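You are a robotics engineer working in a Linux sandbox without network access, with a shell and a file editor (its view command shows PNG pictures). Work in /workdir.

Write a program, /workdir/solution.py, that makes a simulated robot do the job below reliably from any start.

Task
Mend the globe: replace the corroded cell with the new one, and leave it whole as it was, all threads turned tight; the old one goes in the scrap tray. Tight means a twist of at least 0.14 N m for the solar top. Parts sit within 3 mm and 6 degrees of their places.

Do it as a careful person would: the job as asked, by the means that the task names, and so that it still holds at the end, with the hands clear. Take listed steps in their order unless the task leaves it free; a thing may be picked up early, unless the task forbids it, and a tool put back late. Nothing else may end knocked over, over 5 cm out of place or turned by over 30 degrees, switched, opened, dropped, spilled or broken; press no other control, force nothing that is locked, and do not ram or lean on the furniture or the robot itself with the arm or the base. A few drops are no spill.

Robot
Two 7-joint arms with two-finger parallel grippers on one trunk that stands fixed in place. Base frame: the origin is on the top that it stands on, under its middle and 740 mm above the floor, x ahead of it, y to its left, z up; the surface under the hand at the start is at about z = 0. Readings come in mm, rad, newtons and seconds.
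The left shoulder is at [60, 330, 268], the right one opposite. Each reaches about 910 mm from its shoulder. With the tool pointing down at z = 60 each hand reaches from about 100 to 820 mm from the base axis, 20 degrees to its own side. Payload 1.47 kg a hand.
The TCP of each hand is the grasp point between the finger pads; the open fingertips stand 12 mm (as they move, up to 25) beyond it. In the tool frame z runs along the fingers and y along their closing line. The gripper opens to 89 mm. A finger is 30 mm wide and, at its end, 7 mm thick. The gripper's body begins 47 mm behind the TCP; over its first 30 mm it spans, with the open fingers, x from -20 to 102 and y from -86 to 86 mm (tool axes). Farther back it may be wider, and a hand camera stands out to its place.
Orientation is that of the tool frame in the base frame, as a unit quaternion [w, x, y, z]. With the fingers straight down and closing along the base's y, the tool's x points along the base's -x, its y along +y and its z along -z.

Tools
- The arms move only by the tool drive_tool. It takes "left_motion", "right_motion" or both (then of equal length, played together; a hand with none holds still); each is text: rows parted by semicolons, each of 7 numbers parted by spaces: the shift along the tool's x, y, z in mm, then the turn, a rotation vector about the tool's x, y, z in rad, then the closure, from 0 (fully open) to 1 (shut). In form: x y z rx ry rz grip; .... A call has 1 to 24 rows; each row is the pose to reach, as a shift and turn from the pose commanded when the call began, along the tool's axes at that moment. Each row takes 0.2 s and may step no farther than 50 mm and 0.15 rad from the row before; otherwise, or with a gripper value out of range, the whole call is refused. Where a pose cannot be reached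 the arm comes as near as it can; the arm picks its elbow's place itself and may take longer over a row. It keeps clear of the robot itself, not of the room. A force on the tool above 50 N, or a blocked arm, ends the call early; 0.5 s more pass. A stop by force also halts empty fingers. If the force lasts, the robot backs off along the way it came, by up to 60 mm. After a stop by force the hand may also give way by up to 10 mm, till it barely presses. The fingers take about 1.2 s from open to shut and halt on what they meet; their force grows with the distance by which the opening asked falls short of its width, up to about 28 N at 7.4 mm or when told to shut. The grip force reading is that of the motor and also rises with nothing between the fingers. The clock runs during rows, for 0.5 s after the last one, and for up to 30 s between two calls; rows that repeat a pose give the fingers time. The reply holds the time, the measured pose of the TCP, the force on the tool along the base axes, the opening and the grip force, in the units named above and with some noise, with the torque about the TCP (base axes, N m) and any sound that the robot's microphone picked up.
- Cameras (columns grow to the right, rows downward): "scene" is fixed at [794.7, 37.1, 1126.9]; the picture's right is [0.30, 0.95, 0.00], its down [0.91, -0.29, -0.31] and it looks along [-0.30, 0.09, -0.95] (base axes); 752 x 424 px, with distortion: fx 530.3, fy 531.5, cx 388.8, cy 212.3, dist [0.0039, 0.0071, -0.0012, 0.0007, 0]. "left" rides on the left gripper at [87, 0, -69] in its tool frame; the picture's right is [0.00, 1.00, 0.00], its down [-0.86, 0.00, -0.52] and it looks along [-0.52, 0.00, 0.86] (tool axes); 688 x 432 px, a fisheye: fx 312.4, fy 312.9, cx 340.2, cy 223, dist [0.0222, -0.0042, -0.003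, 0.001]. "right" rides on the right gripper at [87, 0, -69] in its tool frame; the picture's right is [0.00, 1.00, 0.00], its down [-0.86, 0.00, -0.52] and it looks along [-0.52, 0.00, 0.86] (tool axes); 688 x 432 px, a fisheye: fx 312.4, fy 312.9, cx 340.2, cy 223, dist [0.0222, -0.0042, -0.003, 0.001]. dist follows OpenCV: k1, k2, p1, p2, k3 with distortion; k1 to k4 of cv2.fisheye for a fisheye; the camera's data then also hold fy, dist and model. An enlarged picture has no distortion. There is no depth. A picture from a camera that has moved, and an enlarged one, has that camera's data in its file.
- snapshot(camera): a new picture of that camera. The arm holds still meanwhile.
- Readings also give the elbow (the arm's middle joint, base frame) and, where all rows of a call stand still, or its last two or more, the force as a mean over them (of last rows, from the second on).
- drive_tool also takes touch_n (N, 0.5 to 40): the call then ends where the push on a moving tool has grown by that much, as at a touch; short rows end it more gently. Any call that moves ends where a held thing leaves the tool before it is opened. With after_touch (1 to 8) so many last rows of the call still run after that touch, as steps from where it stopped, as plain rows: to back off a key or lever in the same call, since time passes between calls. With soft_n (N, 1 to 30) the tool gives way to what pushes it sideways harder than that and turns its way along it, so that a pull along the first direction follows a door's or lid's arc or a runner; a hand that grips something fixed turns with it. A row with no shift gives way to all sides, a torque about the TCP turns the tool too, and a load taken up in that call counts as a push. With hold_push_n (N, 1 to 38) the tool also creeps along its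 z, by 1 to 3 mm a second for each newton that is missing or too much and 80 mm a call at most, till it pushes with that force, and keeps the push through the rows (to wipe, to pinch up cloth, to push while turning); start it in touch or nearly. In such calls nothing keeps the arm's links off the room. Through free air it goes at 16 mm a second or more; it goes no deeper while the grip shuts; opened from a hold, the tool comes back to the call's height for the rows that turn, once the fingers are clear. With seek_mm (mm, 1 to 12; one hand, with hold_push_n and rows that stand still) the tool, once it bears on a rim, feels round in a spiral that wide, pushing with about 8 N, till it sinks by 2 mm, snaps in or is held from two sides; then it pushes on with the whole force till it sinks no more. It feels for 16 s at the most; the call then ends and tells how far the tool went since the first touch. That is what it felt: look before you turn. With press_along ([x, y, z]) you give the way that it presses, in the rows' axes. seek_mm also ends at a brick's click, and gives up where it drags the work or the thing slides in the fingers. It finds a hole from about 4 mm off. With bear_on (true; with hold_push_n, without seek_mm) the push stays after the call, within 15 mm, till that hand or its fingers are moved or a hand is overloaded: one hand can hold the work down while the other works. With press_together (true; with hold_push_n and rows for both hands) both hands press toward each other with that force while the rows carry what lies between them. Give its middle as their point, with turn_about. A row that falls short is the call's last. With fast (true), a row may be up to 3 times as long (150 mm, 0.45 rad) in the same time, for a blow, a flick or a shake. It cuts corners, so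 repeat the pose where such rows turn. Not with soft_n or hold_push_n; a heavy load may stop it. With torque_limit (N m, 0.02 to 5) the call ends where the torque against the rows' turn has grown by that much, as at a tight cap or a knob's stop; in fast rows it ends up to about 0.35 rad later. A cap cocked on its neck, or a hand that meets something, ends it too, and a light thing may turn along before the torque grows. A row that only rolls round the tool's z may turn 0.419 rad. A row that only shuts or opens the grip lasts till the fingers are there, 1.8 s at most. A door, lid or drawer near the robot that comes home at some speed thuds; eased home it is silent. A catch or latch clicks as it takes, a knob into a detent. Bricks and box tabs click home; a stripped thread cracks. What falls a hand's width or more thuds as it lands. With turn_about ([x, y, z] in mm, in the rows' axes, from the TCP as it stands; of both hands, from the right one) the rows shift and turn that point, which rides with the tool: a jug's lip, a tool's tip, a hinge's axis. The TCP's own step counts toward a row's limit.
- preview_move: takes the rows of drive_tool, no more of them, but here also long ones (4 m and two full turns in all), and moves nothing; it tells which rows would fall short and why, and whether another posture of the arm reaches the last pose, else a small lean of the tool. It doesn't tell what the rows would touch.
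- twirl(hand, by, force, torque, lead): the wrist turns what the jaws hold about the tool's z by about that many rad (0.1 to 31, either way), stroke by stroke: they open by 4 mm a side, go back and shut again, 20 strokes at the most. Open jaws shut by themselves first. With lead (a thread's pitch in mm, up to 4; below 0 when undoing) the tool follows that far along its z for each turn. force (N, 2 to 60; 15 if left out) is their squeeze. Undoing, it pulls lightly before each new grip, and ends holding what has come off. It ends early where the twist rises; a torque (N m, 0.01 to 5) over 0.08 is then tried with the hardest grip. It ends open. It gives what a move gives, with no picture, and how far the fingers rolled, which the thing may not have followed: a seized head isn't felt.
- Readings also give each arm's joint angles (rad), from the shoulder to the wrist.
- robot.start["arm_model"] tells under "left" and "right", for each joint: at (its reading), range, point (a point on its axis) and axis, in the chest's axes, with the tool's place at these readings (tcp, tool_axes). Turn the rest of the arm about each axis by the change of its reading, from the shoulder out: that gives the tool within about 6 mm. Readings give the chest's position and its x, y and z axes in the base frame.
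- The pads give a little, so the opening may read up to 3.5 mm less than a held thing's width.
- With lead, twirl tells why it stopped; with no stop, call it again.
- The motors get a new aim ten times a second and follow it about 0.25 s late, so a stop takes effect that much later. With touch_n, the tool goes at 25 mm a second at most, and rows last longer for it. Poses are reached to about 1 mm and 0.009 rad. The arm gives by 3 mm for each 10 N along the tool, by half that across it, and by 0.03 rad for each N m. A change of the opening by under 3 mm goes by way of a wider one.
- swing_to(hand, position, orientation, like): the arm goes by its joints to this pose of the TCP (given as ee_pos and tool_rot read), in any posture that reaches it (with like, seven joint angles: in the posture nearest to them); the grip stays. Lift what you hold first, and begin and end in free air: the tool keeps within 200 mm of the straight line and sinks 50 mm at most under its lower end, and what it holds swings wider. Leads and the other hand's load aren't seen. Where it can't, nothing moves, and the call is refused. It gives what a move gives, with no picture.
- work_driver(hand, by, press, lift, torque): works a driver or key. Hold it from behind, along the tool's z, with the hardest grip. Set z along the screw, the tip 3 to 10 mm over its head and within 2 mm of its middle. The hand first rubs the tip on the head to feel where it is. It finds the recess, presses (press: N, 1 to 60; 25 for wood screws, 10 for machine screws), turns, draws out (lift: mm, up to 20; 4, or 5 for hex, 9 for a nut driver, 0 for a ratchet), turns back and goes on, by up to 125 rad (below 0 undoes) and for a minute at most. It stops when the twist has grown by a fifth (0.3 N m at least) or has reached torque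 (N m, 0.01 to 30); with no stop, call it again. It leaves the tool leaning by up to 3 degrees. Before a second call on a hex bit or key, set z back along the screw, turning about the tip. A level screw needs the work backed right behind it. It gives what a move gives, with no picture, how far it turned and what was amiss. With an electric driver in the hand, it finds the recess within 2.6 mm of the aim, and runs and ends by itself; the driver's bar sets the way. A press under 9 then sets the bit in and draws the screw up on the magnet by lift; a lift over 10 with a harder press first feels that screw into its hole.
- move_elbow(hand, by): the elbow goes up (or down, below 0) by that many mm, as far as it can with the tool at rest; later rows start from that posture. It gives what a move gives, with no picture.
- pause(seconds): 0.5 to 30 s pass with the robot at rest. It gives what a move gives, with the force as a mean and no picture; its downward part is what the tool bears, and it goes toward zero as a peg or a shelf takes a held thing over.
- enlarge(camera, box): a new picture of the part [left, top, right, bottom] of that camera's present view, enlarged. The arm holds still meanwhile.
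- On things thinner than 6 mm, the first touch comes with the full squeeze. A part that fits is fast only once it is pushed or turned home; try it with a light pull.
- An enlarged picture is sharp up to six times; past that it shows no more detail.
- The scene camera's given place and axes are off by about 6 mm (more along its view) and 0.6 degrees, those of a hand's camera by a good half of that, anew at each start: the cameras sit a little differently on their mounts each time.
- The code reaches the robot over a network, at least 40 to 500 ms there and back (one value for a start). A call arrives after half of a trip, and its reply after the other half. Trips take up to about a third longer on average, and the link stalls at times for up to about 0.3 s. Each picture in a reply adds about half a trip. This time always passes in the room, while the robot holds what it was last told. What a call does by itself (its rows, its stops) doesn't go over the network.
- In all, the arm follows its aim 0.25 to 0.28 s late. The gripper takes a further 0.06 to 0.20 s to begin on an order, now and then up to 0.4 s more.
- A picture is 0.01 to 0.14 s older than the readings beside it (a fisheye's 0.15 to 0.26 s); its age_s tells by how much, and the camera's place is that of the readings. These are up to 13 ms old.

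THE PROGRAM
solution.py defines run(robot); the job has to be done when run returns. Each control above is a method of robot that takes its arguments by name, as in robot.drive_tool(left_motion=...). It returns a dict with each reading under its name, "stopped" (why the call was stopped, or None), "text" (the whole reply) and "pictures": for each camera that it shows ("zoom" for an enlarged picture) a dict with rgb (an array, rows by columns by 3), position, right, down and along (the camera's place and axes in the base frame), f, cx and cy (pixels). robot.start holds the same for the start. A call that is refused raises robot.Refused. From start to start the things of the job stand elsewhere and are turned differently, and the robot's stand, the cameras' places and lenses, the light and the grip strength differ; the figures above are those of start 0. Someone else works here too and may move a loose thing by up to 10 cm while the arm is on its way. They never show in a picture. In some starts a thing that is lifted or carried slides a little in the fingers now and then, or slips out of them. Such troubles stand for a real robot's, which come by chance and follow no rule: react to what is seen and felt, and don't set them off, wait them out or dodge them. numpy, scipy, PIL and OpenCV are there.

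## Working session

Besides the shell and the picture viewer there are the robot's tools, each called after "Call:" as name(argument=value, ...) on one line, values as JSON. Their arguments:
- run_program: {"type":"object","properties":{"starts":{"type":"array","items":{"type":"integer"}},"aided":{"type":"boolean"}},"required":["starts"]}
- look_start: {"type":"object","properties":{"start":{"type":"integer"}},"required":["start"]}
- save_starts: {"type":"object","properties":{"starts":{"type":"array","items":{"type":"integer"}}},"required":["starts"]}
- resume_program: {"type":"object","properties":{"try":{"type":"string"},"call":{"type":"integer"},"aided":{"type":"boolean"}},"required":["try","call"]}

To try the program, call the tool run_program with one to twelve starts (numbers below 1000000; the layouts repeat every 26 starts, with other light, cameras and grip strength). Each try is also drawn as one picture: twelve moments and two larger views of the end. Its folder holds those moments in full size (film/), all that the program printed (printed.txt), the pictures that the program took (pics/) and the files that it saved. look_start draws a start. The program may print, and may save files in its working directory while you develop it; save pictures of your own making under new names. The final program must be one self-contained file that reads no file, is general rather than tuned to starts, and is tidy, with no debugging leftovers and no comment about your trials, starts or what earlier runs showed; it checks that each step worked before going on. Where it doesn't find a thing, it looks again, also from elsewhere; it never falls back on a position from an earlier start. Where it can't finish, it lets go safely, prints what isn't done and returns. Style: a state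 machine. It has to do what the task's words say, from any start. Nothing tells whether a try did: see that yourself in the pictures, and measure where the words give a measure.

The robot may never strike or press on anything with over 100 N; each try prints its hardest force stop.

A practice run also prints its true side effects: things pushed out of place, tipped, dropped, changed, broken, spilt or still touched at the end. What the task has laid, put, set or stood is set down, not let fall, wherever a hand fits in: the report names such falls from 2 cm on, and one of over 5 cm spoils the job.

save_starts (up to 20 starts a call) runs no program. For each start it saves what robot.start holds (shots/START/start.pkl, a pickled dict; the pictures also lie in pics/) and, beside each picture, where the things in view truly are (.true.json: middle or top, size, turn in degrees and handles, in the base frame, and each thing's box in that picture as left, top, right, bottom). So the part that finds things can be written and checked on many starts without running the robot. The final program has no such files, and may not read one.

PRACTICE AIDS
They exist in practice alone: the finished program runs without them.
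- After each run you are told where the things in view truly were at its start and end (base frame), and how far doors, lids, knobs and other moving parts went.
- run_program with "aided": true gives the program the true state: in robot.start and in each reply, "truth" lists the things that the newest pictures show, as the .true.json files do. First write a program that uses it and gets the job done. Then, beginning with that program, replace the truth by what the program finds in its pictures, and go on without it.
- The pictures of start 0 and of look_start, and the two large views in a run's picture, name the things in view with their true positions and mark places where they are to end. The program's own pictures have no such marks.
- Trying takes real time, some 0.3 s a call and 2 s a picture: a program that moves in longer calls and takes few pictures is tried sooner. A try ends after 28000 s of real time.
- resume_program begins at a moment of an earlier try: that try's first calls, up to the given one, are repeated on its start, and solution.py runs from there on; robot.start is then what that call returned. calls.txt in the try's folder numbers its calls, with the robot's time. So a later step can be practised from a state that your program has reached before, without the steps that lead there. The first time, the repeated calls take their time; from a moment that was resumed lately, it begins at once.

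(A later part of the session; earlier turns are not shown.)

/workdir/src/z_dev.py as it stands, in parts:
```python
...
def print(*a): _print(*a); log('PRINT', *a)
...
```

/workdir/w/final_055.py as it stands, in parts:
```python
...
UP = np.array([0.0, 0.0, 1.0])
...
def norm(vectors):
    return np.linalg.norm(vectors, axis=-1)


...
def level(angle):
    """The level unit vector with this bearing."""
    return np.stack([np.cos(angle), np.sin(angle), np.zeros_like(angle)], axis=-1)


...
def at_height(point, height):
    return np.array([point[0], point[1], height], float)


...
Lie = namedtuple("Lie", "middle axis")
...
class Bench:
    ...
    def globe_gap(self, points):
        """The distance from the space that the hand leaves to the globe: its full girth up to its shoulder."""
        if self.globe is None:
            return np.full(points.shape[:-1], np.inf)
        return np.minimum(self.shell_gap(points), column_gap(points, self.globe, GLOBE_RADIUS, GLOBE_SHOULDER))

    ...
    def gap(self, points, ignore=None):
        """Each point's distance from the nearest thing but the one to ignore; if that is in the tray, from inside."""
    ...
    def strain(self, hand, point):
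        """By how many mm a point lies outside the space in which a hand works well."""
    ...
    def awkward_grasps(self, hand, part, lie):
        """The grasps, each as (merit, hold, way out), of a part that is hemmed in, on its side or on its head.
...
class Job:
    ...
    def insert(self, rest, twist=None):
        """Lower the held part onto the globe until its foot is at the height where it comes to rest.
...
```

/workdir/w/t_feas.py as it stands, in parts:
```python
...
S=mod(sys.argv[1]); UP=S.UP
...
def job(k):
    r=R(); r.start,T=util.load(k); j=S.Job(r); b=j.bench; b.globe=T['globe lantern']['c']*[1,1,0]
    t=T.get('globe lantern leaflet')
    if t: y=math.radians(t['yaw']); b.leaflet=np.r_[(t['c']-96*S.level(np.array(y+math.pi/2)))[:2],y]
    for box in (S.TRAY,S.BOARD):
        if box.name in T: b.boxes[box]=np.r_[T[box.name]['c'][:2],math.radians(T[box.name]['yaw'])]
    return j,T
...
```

View /workdir/w/m26002.png

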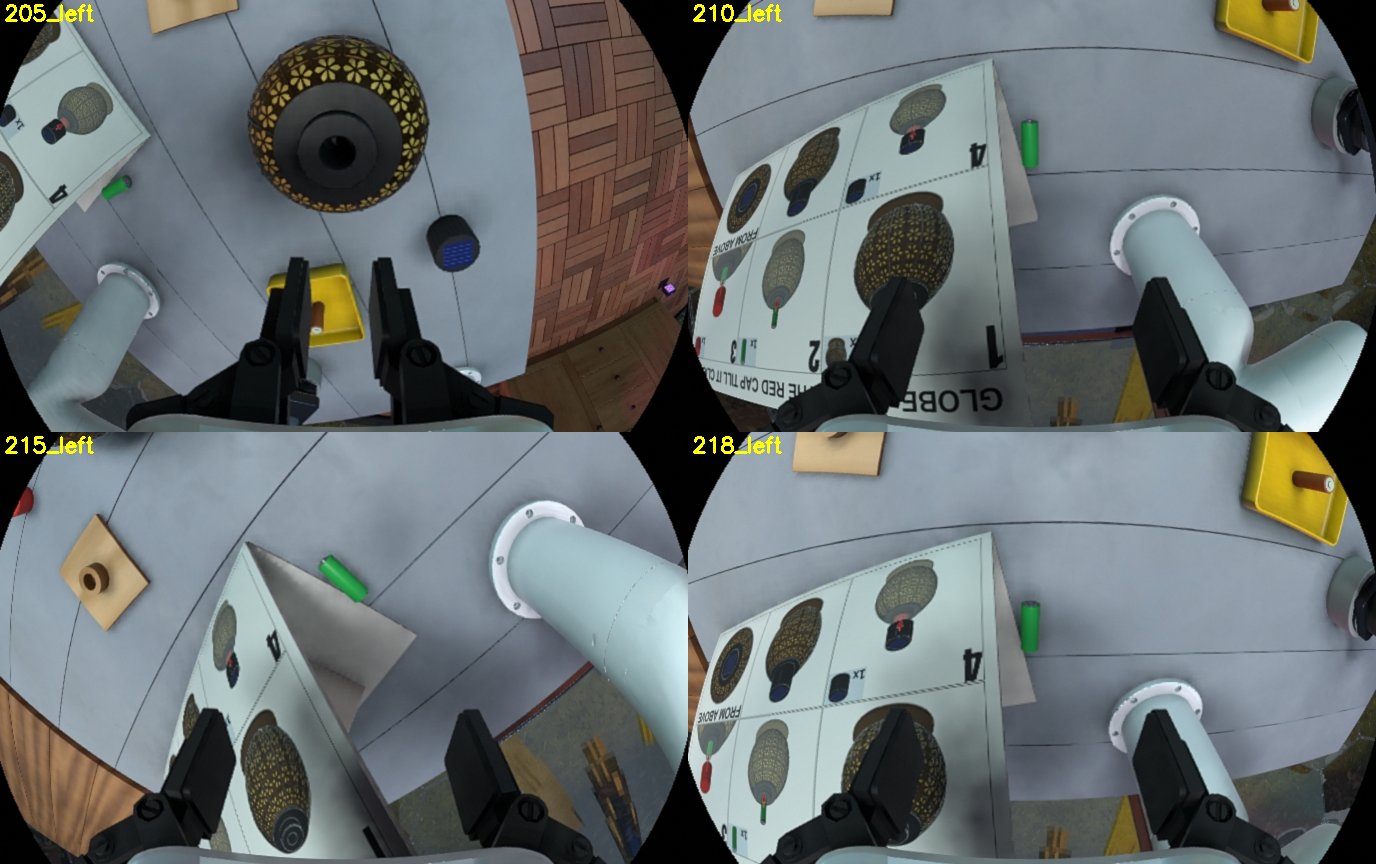

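```bash
cd /workdir && cat w/t_feas.py; echo ------; cat w/x_stage.py; echo ------; cat w/x_resume.py; echo -----; cat w/s.sh; sed -n 1,125p src/c_job.py
```

```text
import sys; sys.path.insert(0,'/workdir'); sys.path.insert(0,'/workdir/w')
import pickle, numpy as np, util, math, importlib.util
def mod(p):
    s=importlib.util.spec_from_file_location('m',p); m=importlib.util.module_from_spec(s); s.loader.exec_module(m); return m
S=mod(sys.argv[1]); UP=S.UP
class R: pass
def job(k):
    r=R(); r.start,T=util.load(k); j=S.Job(r); b=j.bench; b.globe=T['globe lantern']['c']*[1,1,0]
    t=T.get('globe lantern leaflet')
    if t: y=math.radians(t['yaw']); b.leaflet=np.r_[(t['c']-96*S.level(np.array(y+math.pi/2)))[:2],y]
    for box in (S.TRAY,S.BOARD):
        if box.name in T: b.boxes[box]=np.r_[T[box.name]['c'][:2],math.radians(T[box.name]['yaw'])]
    return j,T
if __name__=='__main__':
  o=[]
  for k in range(26):
    j,T=job(k); b=j.bench; c=T['new cell']['c']; p=S.at_height(c,c[2]-25+57); h=min(j.hands,key=lambda h:b.strain(h,p))
    tw=b.best_twist(h,p,43,S.NEW_CELL); way=[h.posture_at(p+r*UP,tw) for r in (0,25,50)]
    o.append(f"{k}: d{S.norm((c-b.globe)[:2]):.0f} tw{tw:.1f} room{b.room(h,way,43):.0f} g{min(b.globe_gap(h.outline(q,43)).min() for q in way):.0f}")
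  print(' | '.join(o))
  rng=np.random.default_rng(0)
  for part,how,ds in ((S.TOP,'lying',(96,102,110,125)),(S.TOP,'head',(101,110,125)),(S.TOP,'up',(101,110)),(S.CAP,'lying',(87,100,115)),(S.CAP,'head',(80,89,100,115)),(S.NEW_CELL,'lying',(70,82,95,110))):
    res=[]
    for d in ds:
        ok=n=0; either=0
        for k in range(0,26,2):
            j,T=job(k); b=j.bench
            for _ in range(4):
                p=b.globe+d*S.level(np.array(rng.uniform(0,6.28))); ax=S.level(np.array(rng.uniform(0,6.28))) if how=='lying' else UP if how=='up' else -UP
                if b.gap(p+10*UP,'globe')<35: continue
                lie=S.Lie(S.at_height(p,part.radius if how=='lying' else part.length/2),ax)
                hs=sorted(j.hands,key=lambda h:b.strain(h,p+30*UP)+0.01*S.norm(p-h.base)); n+=1
                g=[bool(b.strain(h,p+30*UP)<20 and b.awkward_grasps(h,part,lie)) for h in hs]; ok+=g[0]; either+=any(g)
        res.append(f'd{d}: {ok}/{either}/{n}')
    print(part.name,how,res)
------

# ======================= practice only: put a part beside the globe, on its head or side, and forget it
_S = dict(flip=False, done=False)
_te = Job.tell_ends
def _tell(self, part, lie, view):
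    r = _te(self, part, lie, view)
    return r._replace(axis=-r.axis) if _S['flip'] else r
Job.tell_ends = _tell
def _stage(self, part, how, rng):
    b = self.bench; self.link.fallen[part] = b.globe; _S['flip'] = True
    if how == 'head': self.fetch(part, self.at_neck())
    else:
        self.pick_up(part, self.find(part, self.at_neck())); self.set_aside()
        lie = self.find(part, self.at_neck())
        _, hold, way = max([g for g in b.awkward_grasps(self.hand, part, lie) if not g[1].pitch], key=lambda g: g[0])
        self.travel(way[-1]); self.close_on(hold._replace(twists=TWISTS), self.hand.pose_of(way[0])[0]); self.lift()
    _S['flip'] = False; h = self.hand; opts = []
    for a in rng.permutation(np.arange(0, 6.28, 0.15)):
        p = b.globe + {TOP: 104, CAP: 97, NEW_CELL: 97}[part] * level(a); tw = rng.uniform(-2, 2)
        room = b.room(h, [h.posture_at(p + (h.hold.hang + r) * UP, tw) for r in (45, 70)], h.hold.width + FINGER_ROOM)
        if b.strain(h, p + 30 * UP) < 5 and b.gap(p + 10 * UP, 'globe') > 45: opts.append((min(room, 0), -len(opts), tw, p))
    _, _, tw, p = max(opts); h.hold = h.hold._replace(twists=[tw]); self.set_down(p); b.parts.pop(part); self.link.fallen[part] = b.globe
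    log('STAGED', part.name, how, p, round(max(opts)[0], 1))
_insp = Job.inspect
def _inspect(self):
    r = _insp(self); part, how = _S['what']
    if not _S['done'] and part in self.bench.parts and r == {TOP: 'pull_off_cap', CAP: 'scrap_old_cell', NEW_CELL: 'put_in_new_cell'}[part]:
        _S['done'] = True; _stage(self, part, how, _S['rng']); return 'inspect'
    return r
Job.inspect = _inspect
_run0 = run
def run(robot):
    _S['rng'] = rng = np.random.default_rng(int(abs(sum(robot.start['left_ee_pos']) + sum(robot.start['right_ee_pos'])) * 10))
    _S['what'] = _WHAT[rng.integers(len(_WHAT))]; log('PLAN', _S['what'][0].name, _S['what'][1]); _run0(robot)
_WHAT = [(TOP, 'side'), (TOP, 'side'), (CAP, 'side'), (NEW_CELL, 'side'), (CAP, 'head')]
------

# ======================= practice only: state at a resumed moment
_init0 = Job.__init__
def _init(self, robot):
    _init0(self, robot)
    self.link.fallen[TOP] = np.array([284., 69., 0.]); self.scrapped = self.clicked = True; self.crown = CAP
Job.__init__ = _init
-----
# short log view
cd /workdir; grep -v -e '^\[lower\]' -e '^\[torque\]' -e '^\[roll\]' -e regrip_top -e move_elbow -e "pause \[\]" -e 'torque grew' $1/log.txt | sed 's/ ez=[0-9]*//; s/Mz=[-0-9.]* //; s/array//g; s/Lie(.*) t=/t=/' | cut -c1-${2:-200}


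# ---------------------------------------------------------------------------- finding things

def find_globe(bench, views):
    """Roughly where the globe stands: a dark, warm-coloured ball on the pale table. None if it isn't seen."""
    places = np.array(list(product(range(-100, 900, 8), range(-700, 700, 8), [GLOBE_MIDDLE])), float)
    places = places[(bench.leaflet_gap(places) > 50) & (bench.robot_gap(places) > 50)]
    score = np.zeros(len(places))
    for view in views:
        hue, saturation, value = cv2.split(cv2.cvtColor(cv2.blur(view.image, (5, 5)), cv2.COLOR_RGB2HSV))
        dark = despeckled(value) < 0.6
        warm = (hue > 15) & (hue < 70) & (saturation > 0.2)
        circles = view.facing_circles(places)

        def share(layer, radius):
            return (view.sample(layer, places[:, None] + radius * circles) > 0).mean(axis=1)

        ball = share(dark, 62) * share(dark, 40) * np.minimum(2 * share(warm, 62), 1)
        score += (ball * share(~dark, 90) * np.minimum(2 * share(view.paleness > 0.6, 90), 1)) ** 2
    near = norm(places - places[np.argmax(score)]) < 30
    return at_height(np.average(places[near], axis=0, weights=score[near] ** 4), 0) if score.max() > 0.3 else None


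def find_box(bench, box, views):
    """The pose (x, y, yaw) of the tray or the board, or None."""
    def shape(_, pose):
        return np.concatenate([oblong(at_height(pose, height), pose[2], box.length - inset, box.width - inset)
                               for height, inset in ((0, 6), (box.height, 2))])

    options = []
    for view in views:
        pieces = []
        for outline in view.patches(box.colour):
            place = view.on_plane(centre_of(outline), box.height / 2)
            area = cv2.contourArea(outline.astype(np.float32)) / view.scale(place) ** 2
            if 0.06 < area / (box.length * box.width) < 1.8 and bench.could_lie_at(place, view):
                pieces.append((place, outline))
        for place, _ in pieces:
            outline = np.concatenate([piece for near, piece in pieces if norm(near - place) < 0.8 * box.width])
            guess = [*place[:2], outline_yaw(view, outline, box.height)]
            sightings = [(view, extents(outline))]
            pose, misfit = fit_outline(sightings, shape, guess, [50, 50, 1], 3)
            if misfit + 1 < 12 * view.scale(place):
                options.append(((np.abs(outline_gaps(sightings, shape, pose)).mean() + 1) / view.scale(place), *pose))
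    return np.array(min(options)[1:]) if options else None


def spot_coloured(part, view):
    """Patches with the colour and size of a part on the table, or of the top's panel, each with its place."""
    width, height = (PANEL_SIDE, TOP.length) if part is TOP else (2 * part.radius, min(part.length / 2, 20))
    for outline in view.patches(part.colour):
        place = view.on_plane(centre_of(outline), height)
        narrow, long = sorted(np.add(cv2.minAreaRect(outline.astype(np.float32))[1], 1) / view.scale(place))
        if 0.45 * width < narrow < 1.7 * width and 0.75 * width < long < 1.45 * math.hypot(width, part.length):
            yield place, outline


def spot_dark(bench, view):
    """Places at which a rim of the solar top's size is darker than the table all round it."""
    _, saturation, value = view.hsv
    screens = bench.dark_things()
    places = np.dstack(np.meshgrid(np.arange(-100, 900, 4.0), np.arange(-700, 700, 4.0), 24))
    dark = view.sample((value < 0.7) & (saturation * value < 0.15), places) > 0
    places = places[cv2.blur(dark * 1.0, (15, 15)) > 0.25]
    places = places[view.sees_past(screens, places) & (bench.globe_gap(places) > TOP.radius - 5)]
    circles = view.facing_circles(places)
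    rim = np.min([view.sample(value, places[:, None] + radius * circles) for radius in (20, 24, 27, 30)], axis=0)
    around = places[:, None] + 42 * circles
    contrast = np.minimum(view.sample(value, around) / (rim + 0.02), 2)
    shown = view.sees_past(screens, around) & np.isfinite(contrast)
    score = np.where(shown, (contrast > 1.4) + 0.05 * contrast, 0).sum(axis=1) / np.maximum(shown.sum(axis=1), 10)
    while len(score) and score.max() > 0.95:
        near = norm(places - places[np.argmax(score)]) < 50
        yield places[near & (score > score.max() - 0.02)].mean(axis=0), None
        score[near] = 0


def spot_part(bench, part, view):
    """The places at which a part could be lying loose on the table, each with its coloured outline, if any."""
    hue, saturation, value = view.hsv
    ground = (view.paleness > 0.4) & (saturation < 0.25) | view.mask("yellow") | (abs(hue - 44) < 19) & (value > 0.9)
    spots = [*spot_coloured(part, view), *(spot_dark(bench, view) if part is TOP else [])]
    return [(place, outline) for place, outline in spots if bench.could_lie_at(place, view)
            and (view.sample(ground, at_height(place, 0) + (part.radius + 30) * COMPASS) > 0).mean() > 0.4]


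def fit_lie(part, outlines, place, tolerance):
    """How a loose part lies, from its outlines in two views; None if they differ by over so many pixels."""
    views = [view for view, _ in outlines]
    options = []
    for yaw in (None, 0.0, 0.8, 1.6, 2.4):
        def axis(p):
            return UP if yaw is None else level(p[3])

        def shape(_, p):
            return body(part, p[:3] - part.length / 2 * axis(p), axis(p))

        rest = part.length / 2 if yaw is None else part.radius
        guess, slack = [*place[:2], rest + 1, yaw or 0], [20, 20, 4, 1]
        if part is TOP:
            pose, misfit, _ = fit_dark(views, shape, guess, slack)
        else:
            pose, misfit = fit_outline([(view, extents(outline)) for view, outline in outlines], shape, guess, slack)
        if misfit < tolerance and -11 < pose[2] - rest < 16:
            around = at_height(pose, BOARD.floor) + (part.radius + 4) * COMPASS
            wooden = np.mean([view.sample(view.mask(BOARD.colour), around) > 0 for view in views]) > 0.2
            floor = BOARD.floor if wooden and pose[2] - rest > 1.5 else 0
            options.append((misfit, Lie(at_height(pose, rest + floor), axis(pose))))
            if yaw is None and misfit < 1:
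                break
    return min(options, key=lambda option: option[0])[1] if options else None


def patch_at(view, colour, expected, within):
    """The largest patch of a colour that has about the place and size of these points, or None."""
    pixels = view.project(expected)
    near = [outline for outline in view.patches(colour)
            if norm(centre_of(outline) - centre_of(pixels)) < within * view.scale(expected.mean(axis=0))
            and 0.7 * np.ptp(pixels, axis=0).min() < np.ptp(outline, axis=0).max() < 1.5 * np.ptp(pixels, axis=0).max()]
    return max(near, key=lambda outline: np.ptp(outline, axis=0).prod(), default=None)


def shows_panel(view, middle, normal):
    """Whether the solar panel shows at this place, in its own blue or mirroring the light."""
```

```bash
cd /workdir && cat > w/t_hem.py <<'E'
import sys; sys.path.insert(0,'/workdir/w')
from t_feas import *
L=lambda a:S.level(np.array(a))
def cases(j,T,rng,r=9):
    b=j.bench
    if b.leaflet is not None:
        o=S.at_height(b.leaflet,0); y=b.leaflet[2]; u,v=L(y),L(y+math.pi/2)
        for _ in range(2): yield 'leaf front',o+rng.uniform(-210,210)*u-r*v,y
        yield 'leaf side',o+rng.choice([-1,1])*(210+r)*u+rng.uniform(0,150)*v,y+math.pi/2
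    for _ in range(2):
        a=rng.uniform(0,6.28); yield 'globe',b.globe+(55+r)*L(a),a+math.pi/2
    for box,pose in b.boxes.items():
        for _ in range(2):
            q=rng.integers(4); a=pose[2]+q*math.pi/2; h,w=(box.length/2,box.width/2)[::1 if q%2==0 else -1]
            yield box.name,S.at_height(pose,0)+(h+r-2*(box is S.TRAY))*L(a)+rng.uniform(-w,w)*L(a+math.pi/2),a+math.pi/2
    a=rng.uniform(-1.2,1.2); yield 'mast',(45+r)*L(a),a+math.pi/2
    a=rng.uniform(-1.0,0.3); h=min(j.hands,key=lambda h:S.norm(h.base-T['new cell']['c'])); a*=-h.side; yield 'arm',h.base+(63+r)*L(a),a+math.pi/2
    for _ in range(3):
        a=rng.uniform(0,6.28); yield 'free',T['new cell']['c']*[1,1,0]+rng.uniform(20,200)*L(a),a+math.pi/2
if __name__=='__main__':
    from collections import defaultdict
    res=defaultdict(lambda:np.zeros(3,int)); part=S.NEW_CELL; used=defaultdict(list)
    for k in range(26):
        rng=np.random.default_rng(k); j,T=job(k); b=j.bench
        for name,p,a in cases(j,T,rng):
            a+=rng.normal(0,0.08); p=S.at_height(p,9)
            if S.norm(p-T['new cell']['c'])>320 or name!='globe' and b.globe_gap(p)<10 or b.gap(p,'globe')<(9 if name=='free' else -3): continue
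            lie=S.Lie(p,L(a)); hs=sorted(j.hands,key=lambda h:b.strain(h,p+30*UP)+0.01*S.norm(p-h.base))
            g=[b.awkward_grasps(h,part,lie) if b.strain(h,p+30*UP)<50 else [] for h in hs]; res[name]+=[bool(g[0]),any(g),1]
            if g[0]: m=max(g[0],key=lambda x:x[0]); used[name].append((round(m[2][0].pitch,2),int(m[1].width)))
    from collections import Counter
    for n,v in res.items(): print(n,'near hand/either/n',v,dict(Counter(used[n])))
    j,T=job(2); b=j.bench; y=math.radians(56-90); print(b.leaflet)
    for h in j.hands: print([(round(m,1),hold.width,np.round(w[0],2).tolist()) for m,hold,w in sorted(b.awkward_grasps(h,part,S.Lie(np.array([266,346,9.]),L(math.radians(42)))),key=lambda g:-g[0])[:4]])
E
time python w/t_hem.py w/final_055.py; cat w/util.py | head -30; grep -h "slipped" runs/0[3-6]*/printed.txt | sort | uniq -c
```

```text
leaf front near hand/either/n [ 3  3 22] {(0.7, 50): 1, (0.0, 50): 2}
globe near hand/either/n [ 0  0 51] {}
cell board near hand/either/n [29 29 39] {(-0.47, 50): 14, (0.0, 50): 8, (-0.47, 18): 2, (0.7, 18): 1, (0.7, 50): 4}
free near hand/either/n [53 55 62] {(0.0, 18): 25, (-0.47, 18): 20, (-0.47, 50): 4, (0.0, 50): 3, (0.7, 18): 1}
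leaf side near hand/either/n [ 2  2 12] {(-0.47, 50): 2}
arm near hand/either/n [ 0  0 13] {}
scrap tray near hand/either/n [ 6  7 16] {(0.0, 50): 5, (0.7, 50): 1}
mast near hand/either/n [0 0 7] {}
[469.58760697 477.31748127   0.97738438]
[]
[]
import pickle, json, numpy as np, cv2
def load(s):
    d=pickle.load(open(f'/workdir/shots/{s}/start.pkl','rb')); T={}
    for ss in (s,s%26,s%26+26):
        for c in ('scene','left','right'):
            try:
                for t in json.load(open(f'/workdir/shots/{ss}/pics/000_{c}.true.json'))['things']:
                    t['c']=np.array(t.get('centre',t.get('top'))); T.setdefault(t['name'],t)
            except FileNotFoundError: pass
    return d,T
def proj(p,P):
    d=np.asarray(P,float)-p['position']; x,y,z=d@p['right'],d@p['down'],d@p['along']
    x,y=x/z,y/z; r2=x*x+y*y; k=p.get('dist')
    if p.get('model')=='radial':
        f=1+k[0]*r2+k[1]*r2**2; x,y=x*f+2*k[2]*x*y+k[3]*(r2+2*x*x),y*f+k[2]*(r2+2*y*y)+2*k[3]*x*y
    elif p.get('model')=='fisheye':
        r=np.sqrt(r2)+1e-9; t=np.arctan(r); f=t*(1+k[0]*t**2+k[1]*t**4+k[2]*t**6+k[3]*t**8)/r; x,y=x*f,y*f
    return np.stack([p['f']*x+p['cx'],p.get('fy',p['f'])*y+p['cy']],-1)
import glob, os
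def looks(run):
    L=[]
    with open(run+'/looks.pkl','rb') as f:
        while True:
            try: L.append(pickle.load(f))
            except EOFError: break
    F=[x for x in sorted(glob.glob(run+'/pics/*.png')) if '/000_' not in x]
    out=[]; 
    for l in L:
        while F:
            f=F.pop(0); j=json.load(open(f[:-3]+'json'))
      3 press_on_cap: the contact cap slipped out of the hand
      2 pull_off_cap: the contact cap slipped out of the hand
      6 put_in_new_cell: the new cell slipped out of the hand
      1 put_on_top: the solar top slipped out of the hand
      6 scrap_old_cell: the corroded cell slipped out of the hand
      1 take_off_top: the solar top slipped out of the hand
      1 while clearing the hand: the contact cap slipped out of the hand
real	0m8.044s
user	0m7.803s
sys	0m0.069s
```

```bash
cd /workdir; cat w/x_probe.py | head -40; ls -d runs/04[6-9]* runs/05[0-3]* | tr '\n' ' '; echo; for d in runs/04[7-9]* runs/05[0-3]*; do if grep -q STAGED $d/log.txt 2>/dev/null; then echo "== $d"; sh w/s.sh $d 190 | grep -A14 STAGED | grep -e STAGED -e close_on -e PRINT -e GRIP -e examine -e '>' | head -7; tail -1 $d/printed.txt | cut -c1-80; fi; done | head -120
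```

```text
def run(robot):
    job = Job(robot); _J.append(job)
    job.survey(); job.inspect(); h, b = job.hand, job.bench
    az = h.posture_at(b.globe, 0).azimuth; out = level(az - math.pi / 2 * h.side)
    def probe(name, dist, heading, opening, floor):
        job.view_globe(); p = b.globe + dist * out
        h.release(opening); job.travel(h.posture_at(at_height(p, 240), h.twist_for(heading, p)))
        h.settle(at_height(p, 215 if dist < 80 else 170 if name == 'side' else 120))
        met = h.lower(h.position[2] - floor, 2.5, step=3); f = h.reading('force')
        print(name, dist, 'met' if met else 'free', round(h.position[2], 1), f, round(norm((h.position - b.globe)[:2]), 1))
        h.shift((240 - h.position[2]) * UP)
    for d in (52, 62, 72, 79): probe('tip', d, bearing(out) - math.pi / 2 * -h.side, 0.0, 60)
    for d in (94, 100, 106, 112, 120): probe('back', d, bearing(out), 83.0, 30)
    for d in (115, 130, 145): probe('side', d, bearing(out) - math.pi / 2 * -h.side, 59.0, 30)
runs/046_start284 runs/046_start285 runs/046_start292 runs/046_start293 runs/046_start294 runs/046_start300 runs/046_start301 runs/046_start324 runs/046_start330 runs/046_start347 runs/046_start362 runs/046_start389 runs/047_start284 runs/048_start324 runs/049_start284 runs/050_start284 runs/051_start284 runs/052_start284 runs/053_start284 
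```

```bash
cd /workdir && for d in runs/047_start284 runs/049_start284 runs/05[0-3]_start284; do echo "== $d"; cut -c1-130 $d/printed.txt | head -14; done; for d in runs/04[0-3]*; do if grep -q STAGED $d/log.txt 2>/dev/null; then echo "== $d"; sh w/s.sh $d 170 | grep -A14 STAGED | grep -e STAGED -e close_on -e PRINT -e GRIP  | head -4; tail -1 $d/printed.txt | cut -c1-60; fi; done | head -70; grep -h "close_on.* 50.0" runs/*/log.txt | cut -c1-200 | head
```

```text
== runs/047_start284
time: 516.1
left_ee_pos: [486.5, 15.7, 183.0]
left_tool_rot: [0.0, 0.705, 0.709, 0.0]
left_force: [1.4, -0.7, 0.7]
left_torque: [0.01, 0.02, -0.01]
left_grip_width: 56.9
left_grasp_force: 26.9
left_joint angles: [0.148, 0.274, 0.534, 1.873, -0.161, 1.038, 2.323]
left_elbow: [173.8, 283.9, 538.0]
right_ee_pos: [324.9, -426.4, 376.1]
right_tool_rot: [-0.003, 0.947, 0.32, 0.0]
right_force: [-0.4, 1.1, -0.3]
right_torque: [0.01, -0.02, 0.01]
right_grip_width: 42.5
== runs/049_start284
start twist 2.21 z 183.0 F [ 1.4 -0.7  0.7] Mz -0.01 ('globe', [487.0, 16.0, 72.0], -12.0) ('solar', [487.0, 16.0, 161.0], 124.0)
a twist -1.8 z 162.2 F [-2.1 -1.1  2.9] Mz -0.55 ('globe', [484.0, 11.0, 72.0], 3.0) ('solar', [484.0, 11.0, 161.0], 140.0)
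b twist -1.2 z 160.2 F [-0.6  0.6  0.6] Mz -0.3 ('globe', [486.0, 12.0, 72.0], 34.0) ('solar', [486.0, 12.0, 161.0], 171.0)
b twist -0.59 z 158.4 F [-0.4 -0.7  0.4] Mz -0.22 ('globe', [488.0, 12.0, 72.0], 64.0) ('solar', [488.0, 12.0, 161.0], -159.0)
b twist -0.0 z 156.9 F [ 1.7 -0.5 -0.1] Mz -0.34 ('globe', [489.0, 13.0, 72.0], 91.0) ('solar', [489.0, 13.0, 161.0], -132.0)
b twist 0.6 z 156.9 F [1.2 0.2 4.5] Mz -0.41 ('globe', [491.0, 15.0, 72.0], 125.0) ('solar', [491.0, 15.0, 161.0], -98.0)
b twist 1.2 z 156.6 F [ 2.4 -0.8  3.2] Mz -0.3 ('globe', [491.0, 16.0, 72.0], 158.0) ('solar', [490.0, 16.0, 161.0], -65.0)
b twist 1.8 z 156.1 F [1.5 1.2 3.1] Mz -0.3 ('globe', [489.0, 18.0, 72.0], -173.0) ('solar', [489.0, 18.0, 161.0], -36.0)
b twist 2.2 z 156.1 F [-1.3  2.   3.8] Mz -0.48 ('globe', [487.0, 18.0, 72.0], -150.0) ('solar', [487.0, 18.0, 161.0], -13.0)
regrip twist -2.19 z 162.3 F [-2.2  2.7  1. ] Mz 0.01 ('globe', [487.0, 18.0, 72.0], -150.0) ('solar', [488.0, 18.0, 161.0], -12.0
a twist -1.8 z 162.4 F [-2.1  5.6  5.4] Mz -0.05 ('globe', [488.0, 18.0, 72.0], -150.0) ('solar', [488.0, 18.0, 161.0], 11.0)
b twist -1.21 z 162.5 F [-4.6  5.1  4. ] Mz -0.05 ('globe', [488.0, 18.0, 72.0], -150.0) ('solar', [488.0, 18.0, 161.0], 45.0)
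b twist -0.6 z 162.7 F [-6.5  4.6  5.9] Mz -0.04 ('globe', [488.0, 18.0, 73.0], -150.0) ('solar', [489.0, 17.0, 161.0], 79.0)
b twist 0.01 z 163.0 F [-6.2  3.6  4.8] Mz -0.03 ('globe', [489.0, 18.0, 73.0], -150.0) ('solar', [490.0, 17.0, 161.0], 114.0)
== runs/050_start284
== runs/051_start284
put_on_top: the solar top does not go into its place
put_on_top: the solar top does not go into its place
put_on_top: the solar top does not go into its place
put_on_top: the solar top does not go into its place
put_on_top: the solar top does not go into its place
put_on_top: the solar top does not go into its place
Not finished: the solar top is not screwed tight
== runs/052_start284
put_on_top: the solar top does not go into its place
put_on_top: the solar top does not go into its place
put_on_top: the solar top does not go into its place
The globe is mended: new cell in, cap clicked home, top tight, old cell in the tray.
== runs/053_start284
The globe is mended: new cell in, cap clicked home, top tight, old cell in the tray.
== runs/040_start220
STAGED solar top head [368.26  13.78   0.  ] 3
[close_on] ('contact cap', 34.0, 27.0, 0.0) [283.8   69.59 171.  ] -> None t=404.6 r p=[283.4  69.6 171.7] b=0.00 F=[0.1 0.1 0.8] w=33.2 
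[close_on] ('corroded cell', 18.0, 57.0, 0.0) [283.77  69.44 171.  ] -> None t=451.7 r p=[283.8  69.4 171.5] b=-0.00 F=[0.9 0.3 0.3] w=17.8 
[close_on] ('new cell', 18.0, 57.0, 0.0) [409.66 194.8   65.  ] 0.0 -> None t=512.7 r p=[409.6 194.8  65.1] b=0.12 F=[-0.6 -0.1 -0.1] w=17.9 
The globe is mended: new cell in, cap clicked home, top tigh
== runs/040_start73
STAGED solar top side [ 547.39 -285.54    0.  ] 3
[close_on] ('contact cap', 34.0, 27.0, 0.0) [ 509.74 -191.84  171.  ] -> None t=256.0 r p=[ 509.7 -191.4  171.3] b=-0.12 F=[0.3 1.2 0.4] w=33.6 
[close_on] ('corroded cell', 18.0, 57.0, 0.0) [ 509.46 -191.93  171.  ] -> None t=300.1 r p=[ 509.2 -192.4  171.5] b=-0.00 F=[ 0.   2.2 -0.3] w=18.0 
[close_on] ('new cell', 18.0, 57.0, 0.0) [560.62 -28.89  57.  ] 0.0 -> None t=347.9 r p=[561.1 -29.1  57.8] b=0.00 F=[-0.9  0.5 -0.8] w=17.5 
The globe is mended: new cell in, cap clicked home, top tigh
== runs/040_start74
STAGED solar top head [419.13 129.28   0.  ] 3
[close_on] ('contact cap', 34.0, 27.0, 0.0) [442.2   30.93 171.  ] -> None t=362.0 r p=[441.7  31.2 170.9] b=0.74 F=[ 0.7  0.3 -0.5] w=33.6 
[close_on] ('corroded cell', 18.0, 57.0, 0.0) [442.29  31.23 171.  ] -> None t=405.9 r p=[442.6  31.2 171.2] b=-0.00 F=[-0.5  0.1 -0.2] w=18.0 
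[close_on] ('new cell', 18.0, 57.0, 0.0) [626.09 -70.53  57.  ] 0.0 -> None t=451.2 r p=[626.2 -70.3  56.9] b=-0.00 F=[-0.2 -0.4  0.6] w=18.0 
The globe is mended: new cell in, cap clicked home, top tigh
== runs/040_start75
STAGED solar top head [392.03  13.03   0.  ] 3
[close_on] ('contact cap', 34.0, 27.0, 0.0) [327.82  91.38 171.  ] -> None t=389.4 r p=[328.5  91.1 171.2] b=-0.13 F=[0.6 0.2 1.2] w=33.6 
[close_on] ('corroded cell', 18.0, 57.0, 0.0) [327.87  91.59 171.  ] -> None t=435.2 r p=[328.4  91.9 171.2] b=0.00 F=[ 0.3 -0.3 -0.5] w=17.6 
[close_on] ('new cell', 18.0, 57.0, 0.0) [526.   140.83  57.  ] 0.0 -> None t=485.5 r p=[526.7 139.6  57.6] b=-0.00 F=[0.5 0.5 0.8] w=17.9 
The globe is mended: new cell in, cap clicked home, top tigh
== runs/040_start76
STAGED solar top side [386.57  -0.15   0.  ] 3
[close_on] ('contact cap', 34.0, 27.0, 0.0) [485.98  15.43 171.  ] -> None t=295.6 l p=[485.6  16.1 170.9] b=0.00 F=[0.5 0.6 0.6] w=33.4 
[close_on] ('corroded cell', 18.0, 57.0, 0.0) [486.15  15.41 171.  ] -> None t=336.4 l p=[485.6  15.4 170.9] b=-0.01 F=[ 0.3  1.  -0.7] w=18.0 
[close_on] ('new cell', 18.0, 57.0, 0.0) [ 704.41 -102.2    65.  ] 0.0 -> None t=426.2 r p=[ 704.6 -102.    65. ] b=0.61 F=[ 0.6  0.4 -0.1] w=18.0 
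Not finished: the solar top is not screwed tight
== runs/040_start77
STAGED solar top head [330.37 -15.01   0.  ] 3
[close_on] ('contact cap', 34.0, 27.0, 0.0) [246.08  40.82 171.  ] -> None t=413.2 r p=[246.3  41.  171. ] b=-0.00 F=[-1.1  0.2  0.9] w=33.1 
[close_on] ('corroded cell', 18.0, 57.0, 0.0) [246.19  40.5  171.  ] -> None t=465.2 r p=[246.3  40.2 171.4] b=0.00 F=[-1.1  0.1 -0.2] w=18.3 
[close_on] ('new cell', 18.0, 57.0, 0.0) [385.56 190.36  65.  ] 0.0 -> None t=522.8 r p=[385.6 190.5  65.3] b=0.61 F=[-0.9  0.1 -0.8] w=18.1 
Not finished: the solar top is not screwed tight
== runs/043_start76
STAGED new cell side [413.38  78.85   0.  ] 0
[close_on] ('new cell', 18.0, 31.0, 0.7) [403.61  90.03  31.  ] 0.7 -> None t=471.9 r p=[403.1  89.8  31.1] b=-1.71 F=[-0.3  0.  -0.1] w=17.8 
   GRIP (18.0, 35.34, 1.1007963267948966) t=541.0 r p=[ 487.7 -187.9   31.1] b=-1.93 F=[-0.5 -0.4 -0.6] w=0.0
PRINT put_in_new_cell: the fingers missed the new cell
The globe is mended: new cell in, cap clicked home, top tigh
== runs/043_start77
STAGED contact cap side [343.42  40.8    0.  ] 0
[close_on] ('corroded cell', 18.0, 57.0, 0.0) [246.23  40.6  171.  ] -> None t=404.2 r p=[246.7  40.2 170.1] b=0.01 F=[-0.2 -0.6 -0.5] w=17.9 
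[close_on] ('new cell', 18.0, 57.0, 0.0) [385.59 190.87  65.  ] 0.0 -> None t=466.0 r p=[385.5 191.2  65. ] b=0.61 F=[-0.2 -0.2 -0.1] w=18.0 
[close_on] ('contact cap', 34.0, 27.0, 1.1) [356.35  44.07  31.  ] -0.47 -> None t=542.9 r p=[356.   44.1  30.9] b=-0.47 F=[ 0.1 -0.3  0.1] w=33.4 
The globe is mended: new cell in, cap clicked home, top tigh
== runs/043_start78
STAGED solar top side [403.44  75.82   0.  ] 0
[close_on] ('contact cap', 34.0, 27.0, 0.0) [303.6  104.58 171.  ] -> None t=274.0 r p=[303.2 105.  170.8] b=-0.00 F=[-1.5  1.5  1.1] w=33.5 
[close_on] ('corroded cell', 18.0, 57.0, 0.0) [303.67 104.53 171.  ] -> None t=313.9 r p=[303.8 104.1 171.7] b=-0.00 F=[-0.5 -1.   0.3] w=17.6 
[close_on] ('new cell', 18.0, 57.0, 0.0) [599.27 191.16  57.  ] 0.0 -> None t=393.1 l p=[599.5 191.1  57.8] b=-0.00 F=[ 0.   0.3 -0.4] w=18.0 
Not finished: the solar top is not screwed tight
== runs/043_start80
STAGED solar top side [520.76  31.62   0.  ] 0
[close_on] ('contact cap', 34.0, 27.0, 0.0) [454.78 111.99 171.  ] -> None t=257.6 l p=[454.3 111.3 171. ] b=0.00 F=[ 0.9 -0.5  0.5] w=33.9 
[close_on] ('corroded cell', 18.0, 57.0, 0.0) [454.82 112.02 171.  ] -> None t=299.6 l p=[454.9 111.8 170.8] b=-0.01 F=[ 0.   0.9 -0.3] w=17.9 
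[close_on] ('new cell', 18.0, 57.0, 0.0) [314.79 223.32  57.  ] 0.0 -> None t=346.8 l p=[315.  223.1  57.8] b=-1.34 F=[ 0.5 -0.6  0.5] w=18.2 
The globe is mended: new cell in, cap clicked home, top tigh
== runs/043_start81
STAGED contact cap side [329.49  81.34   0.  ] 0
[close_on] ('corroded cell', 18.0, 57.0, 0.0) [308.09 -13.08 171.  ] -> None t=347.2 r p=[307.9 -12.5 170.9] b=0.01 F=[ 0.  -0.5 -0.1] w=18.1 
[close_on] ('new cell', 18.0, 57.0, 0.0) [177.52  87.28  57.  ] 0.0 -> None t=436.0 l p=[177.5  87.7  56.9] b=-2.20 F=[0.  0.1 0.3] w=17.7 
The globe is mended: new cell in, cap clicked home, top tigh
== runs/043_start87
STAGED new cell side [355.49 241.84   0.  ] 0
PRINT put_in_new_cell: the hand has no room to take the new cell where it lies
PRINT put_in_new_cell: the hand has no room to take the new cell where it lies
PRINT put_in_new_cell: the hand has no room to take the new cell where it lies
[close_on] ('new cell', 50.0, 31.0, -0.47) [250.29 152.27  31.  ] -0.47 -> None t=387.0 l p=[250.  153.   30.5] b=0.79 F=[ 0.1 -0.3 -0.5] Mz=0.03 w=49.9 ez=559 
[close_on] ('corroded cell', 50.0, 31.0, 0.0) [422.61   7.85  31.  ] 0.0 -> None t=490.3 r p=[422.2   7.6  31.2] b=0.09 F=[-0.1 -0.1  0.7] Mz=0.03 w=50.6 ez=515 
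```

```bash
cd /workdir && grep -l "^tip " runs/04*/printed.txt | xargs cat; sh w/s.sh runs/043_start87 200 | grep -A9 STAGED;  sh w/s.sh runs/043_start76 200 | grep -A22 STAGED | grep -v ROOM
```

```text
tip 52 met 152.7 [ 1.1 -0.4 -0.2] 51.8
tip 62 met 146.0 [ 0.1 -1.   0.6] 61.3
tip 72 met 144.0 [-1.2  0.1  0.2] 71.7
tip 79 met 142.4 [-0.6  0.2 -0.4] 77.8
back 94 met 52.3 [ 0.4 -0.7  0.6] 95.4
back 100 met 45.1 [-0.6 -0.1  0.7] 101.9
back 106 met 40.5 [-0.2  0.  -0.1] 106.5
back 112 met 35.3 [ 0.1  0.2 -0.5] 110.8
back 120 free 30.3 [-0.7  0.3 -0.2] 119.7
side 115 met 83.1 [-0.8 -0.3  0. ] 116.1
side 130 met 69.5 [ 0.7 -1.5  1.1] 127.8
side 145 met 34.6 [ 1.9 -1.6  0.6] 146.3
STAGED new cell side [355.49 241.84   0.  ] 0
[inspect] -> put_in_new_cell t=348.5 l p=[367.8 117.2 250. ] b=1.72 F=[-0.4 -0.1  0.3] w=42.8 ERR globe lantern [ 0.44 -0.46] g=[377.44 147.54] crown=None
[examine] new cell [361.01 246.65  25.  ] -> t=364.8 l p=[348.2 287.9 141.6] b=1.90 F=[ 0.3 -0.5 -0.1] w=88.1 ERR new cell [-0.01 -2.47  0.  ] (([358.99, 244.53,   9.  ]), ([ 0.18, -0.98, -0.  ])) til
   ROOM new cell 1.0 globe 1.0
PRINT put_in_new_cell: the hand has no room to take the new cell where it lies
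[recover] -> None t=369.5 l p=[348.9 288.  200.4] b=1.90 F=[ 0.  -0.2  0.4] w=88.1 
[inspect] -> put_in_new_cell t=373.7 l p=[363.8 119.2 250.9] b=1.72 F=[ 0.6 -0.2  0.2] w=88.1 ERR globe lantern [ 0.41 -0.08] g=[377.41 147.92] crown=None
[examine] new cell [358.99 244.53   9.  ] -> t=389.3 l p=[349.5 287.  143.3] b=1.91 F=[ 0.4  0.2 -0.5] w=88.1 ERR new cell [ 0.13 -2.78  0.  ] (([359.13, 244.22,   9.  ]), ([ 0.19, -0.98,  0.  ])) til
   ROOM new cell 0.4 globe 0.4
PRINT put_in_new_cell: the hand has no room to take the new cell where it lies
STAGED new cell side [413.38  78.85   0.  ] 0
[inspect] -> put_in_new_cell t=408.6 r p=[498.3 -12.4 249.4] b=1.35 F=[-0.2  0.2  0.4] w=42.6 ERR globe lantern [0.3  0.38] g=[486.3   16.38] crown=None
[examine] new cell [409.77  82.5   25.  ] -> t=450.3 r p=[382.1 111.6  63.7] b=1.38 F=[ 0.6 -0.5 -0.1] w=88.7 ERR new cell [ 1.1  -1.25  0.  ] (([414.1 ,  78.75,   9.  ]), ([ 0.68, -0.73,  0.  ])) til
[close_on] ('new cell', 18.0, 31.0, 0.7) [403.61  90.03  31.  ] 0.7 -> None t=471.9 r p=[403.1  89.8  31.1] b=-1.71 F=[-0.3  0.  -0.1] w=17.8 
[set_down] [ 490. -190.    0.] -> None t=493.5 r p=[ 489.4 -189.7   91.5] b=1.20 F=[-0.3  0.5  0. ] w=43.0 
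    > 502.3 swing_to []
   UNWOUND [ 2.37 -0.27 -2.29  2.37  0.83  0.69 -2.14] [ 0.15 -0.2  -0.16  2.05  0.69  1.31 -1.7 ] [ 488.4 -192.2  351. ]
[examine] new cell [ 490. -190.   25.] -> t=523.1 r p=[ 486.4 -222.5   62.3] b=-1.86 F=[ 0.9  0.  -0.2] w=88.5 ERR new cell [79.49 11.36  0.  ] (([ 488.49, -177.64,    9.  ]), ([-0.05, -1.  , -0.  ]))
   GRIP (18.0, 35.34, 1.1007963267948966) t=541.0 r p=[ 487.7 -187.9   31.1] b=-1.93 F=[-0.5 -0.4 -0.6] w=0.0
PRINT put_in_new_cell: the fingers missed the new cell
[recover] -> None t=546.1 r p=[ 486.  -214.7   85.2] b=-1.87 F=[-0.6 -0.4 -0.2] w=24.9 
[inspect] -> put_in_new_cell t=555.1 r p=[461.    0.  249.3] b=-0.12 F=[-0.7 -0.6  0.1] w=24.9 ERR globe lantern [0.26 0.25] g=[486.26  16.25] crown=None
[examine] new cell [ 488.49 -177.64    9.  ] -> t=575.6 r p=[ 448.8 -180.    63.2] b=-0.16 F=[-0.3 -0.6  0. ] w=88.9 ERR new cell [-4.36 -0.28  0.  ] (([ 404.64, -189.28,    9.  ]), ([ 0.98,  0.2 , -0
[close_on] ('new cell', 18.0, 31.0, 0.0) [ 404.64 -189.28   31.  ] 0.0 -> None t=594.3 r p=[ 404.9 -189.7   31.2] b=-0.18 F=[-0.3  0.2  0.2] w=17.7 
[set_down] [ 540. -210.    0.] -> None t=609.9 r p=[ 540.9 -209.4   91.6] b=-1.20 F=[ 0.1 -0.7 -0.7] w=42.9 
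[examine] new cell [ 540. -210.   25.] -> t=627.2 r p=[ 564.4 -248.9   62.3] b=-1.12 F=[-0.5 -0.7  0. ] w=88.3 ERR new cell [-3.99  1.62  0.  ] (([ 540.01, -211.38,    9.  ]), ([ 0.58, -0.82, -0.  ]))
[close_on] ('new cell', 18.0, 35.34, 1.1) [ 545.95 -219.83   31.  ] -0.47 -> None t=646.3 r p=[ 545.7 -219.1   31.1] b=-1.19 F=[-0.6  0.1  0.6] w=17.4 
[set_down] [ 570. -170.    0.] -> None t=666.8 r p=[ 569.6 -170.5   91.5] b=1.20 F=[0.1 0.7 0.6] w=42.7 
[examine] new cell [ 570. -170.   25.] -> t=684.3 r p=[ 568.3 -147.3  111. ] b=0.12 F=[0.6 0.2 0.2] w=88.8 ERR new cell [-0.8  -0.15  0.  ] (([ 570.2 , -148.15,   25.  ]), ([0., 0., 1.])) tilt=0
```

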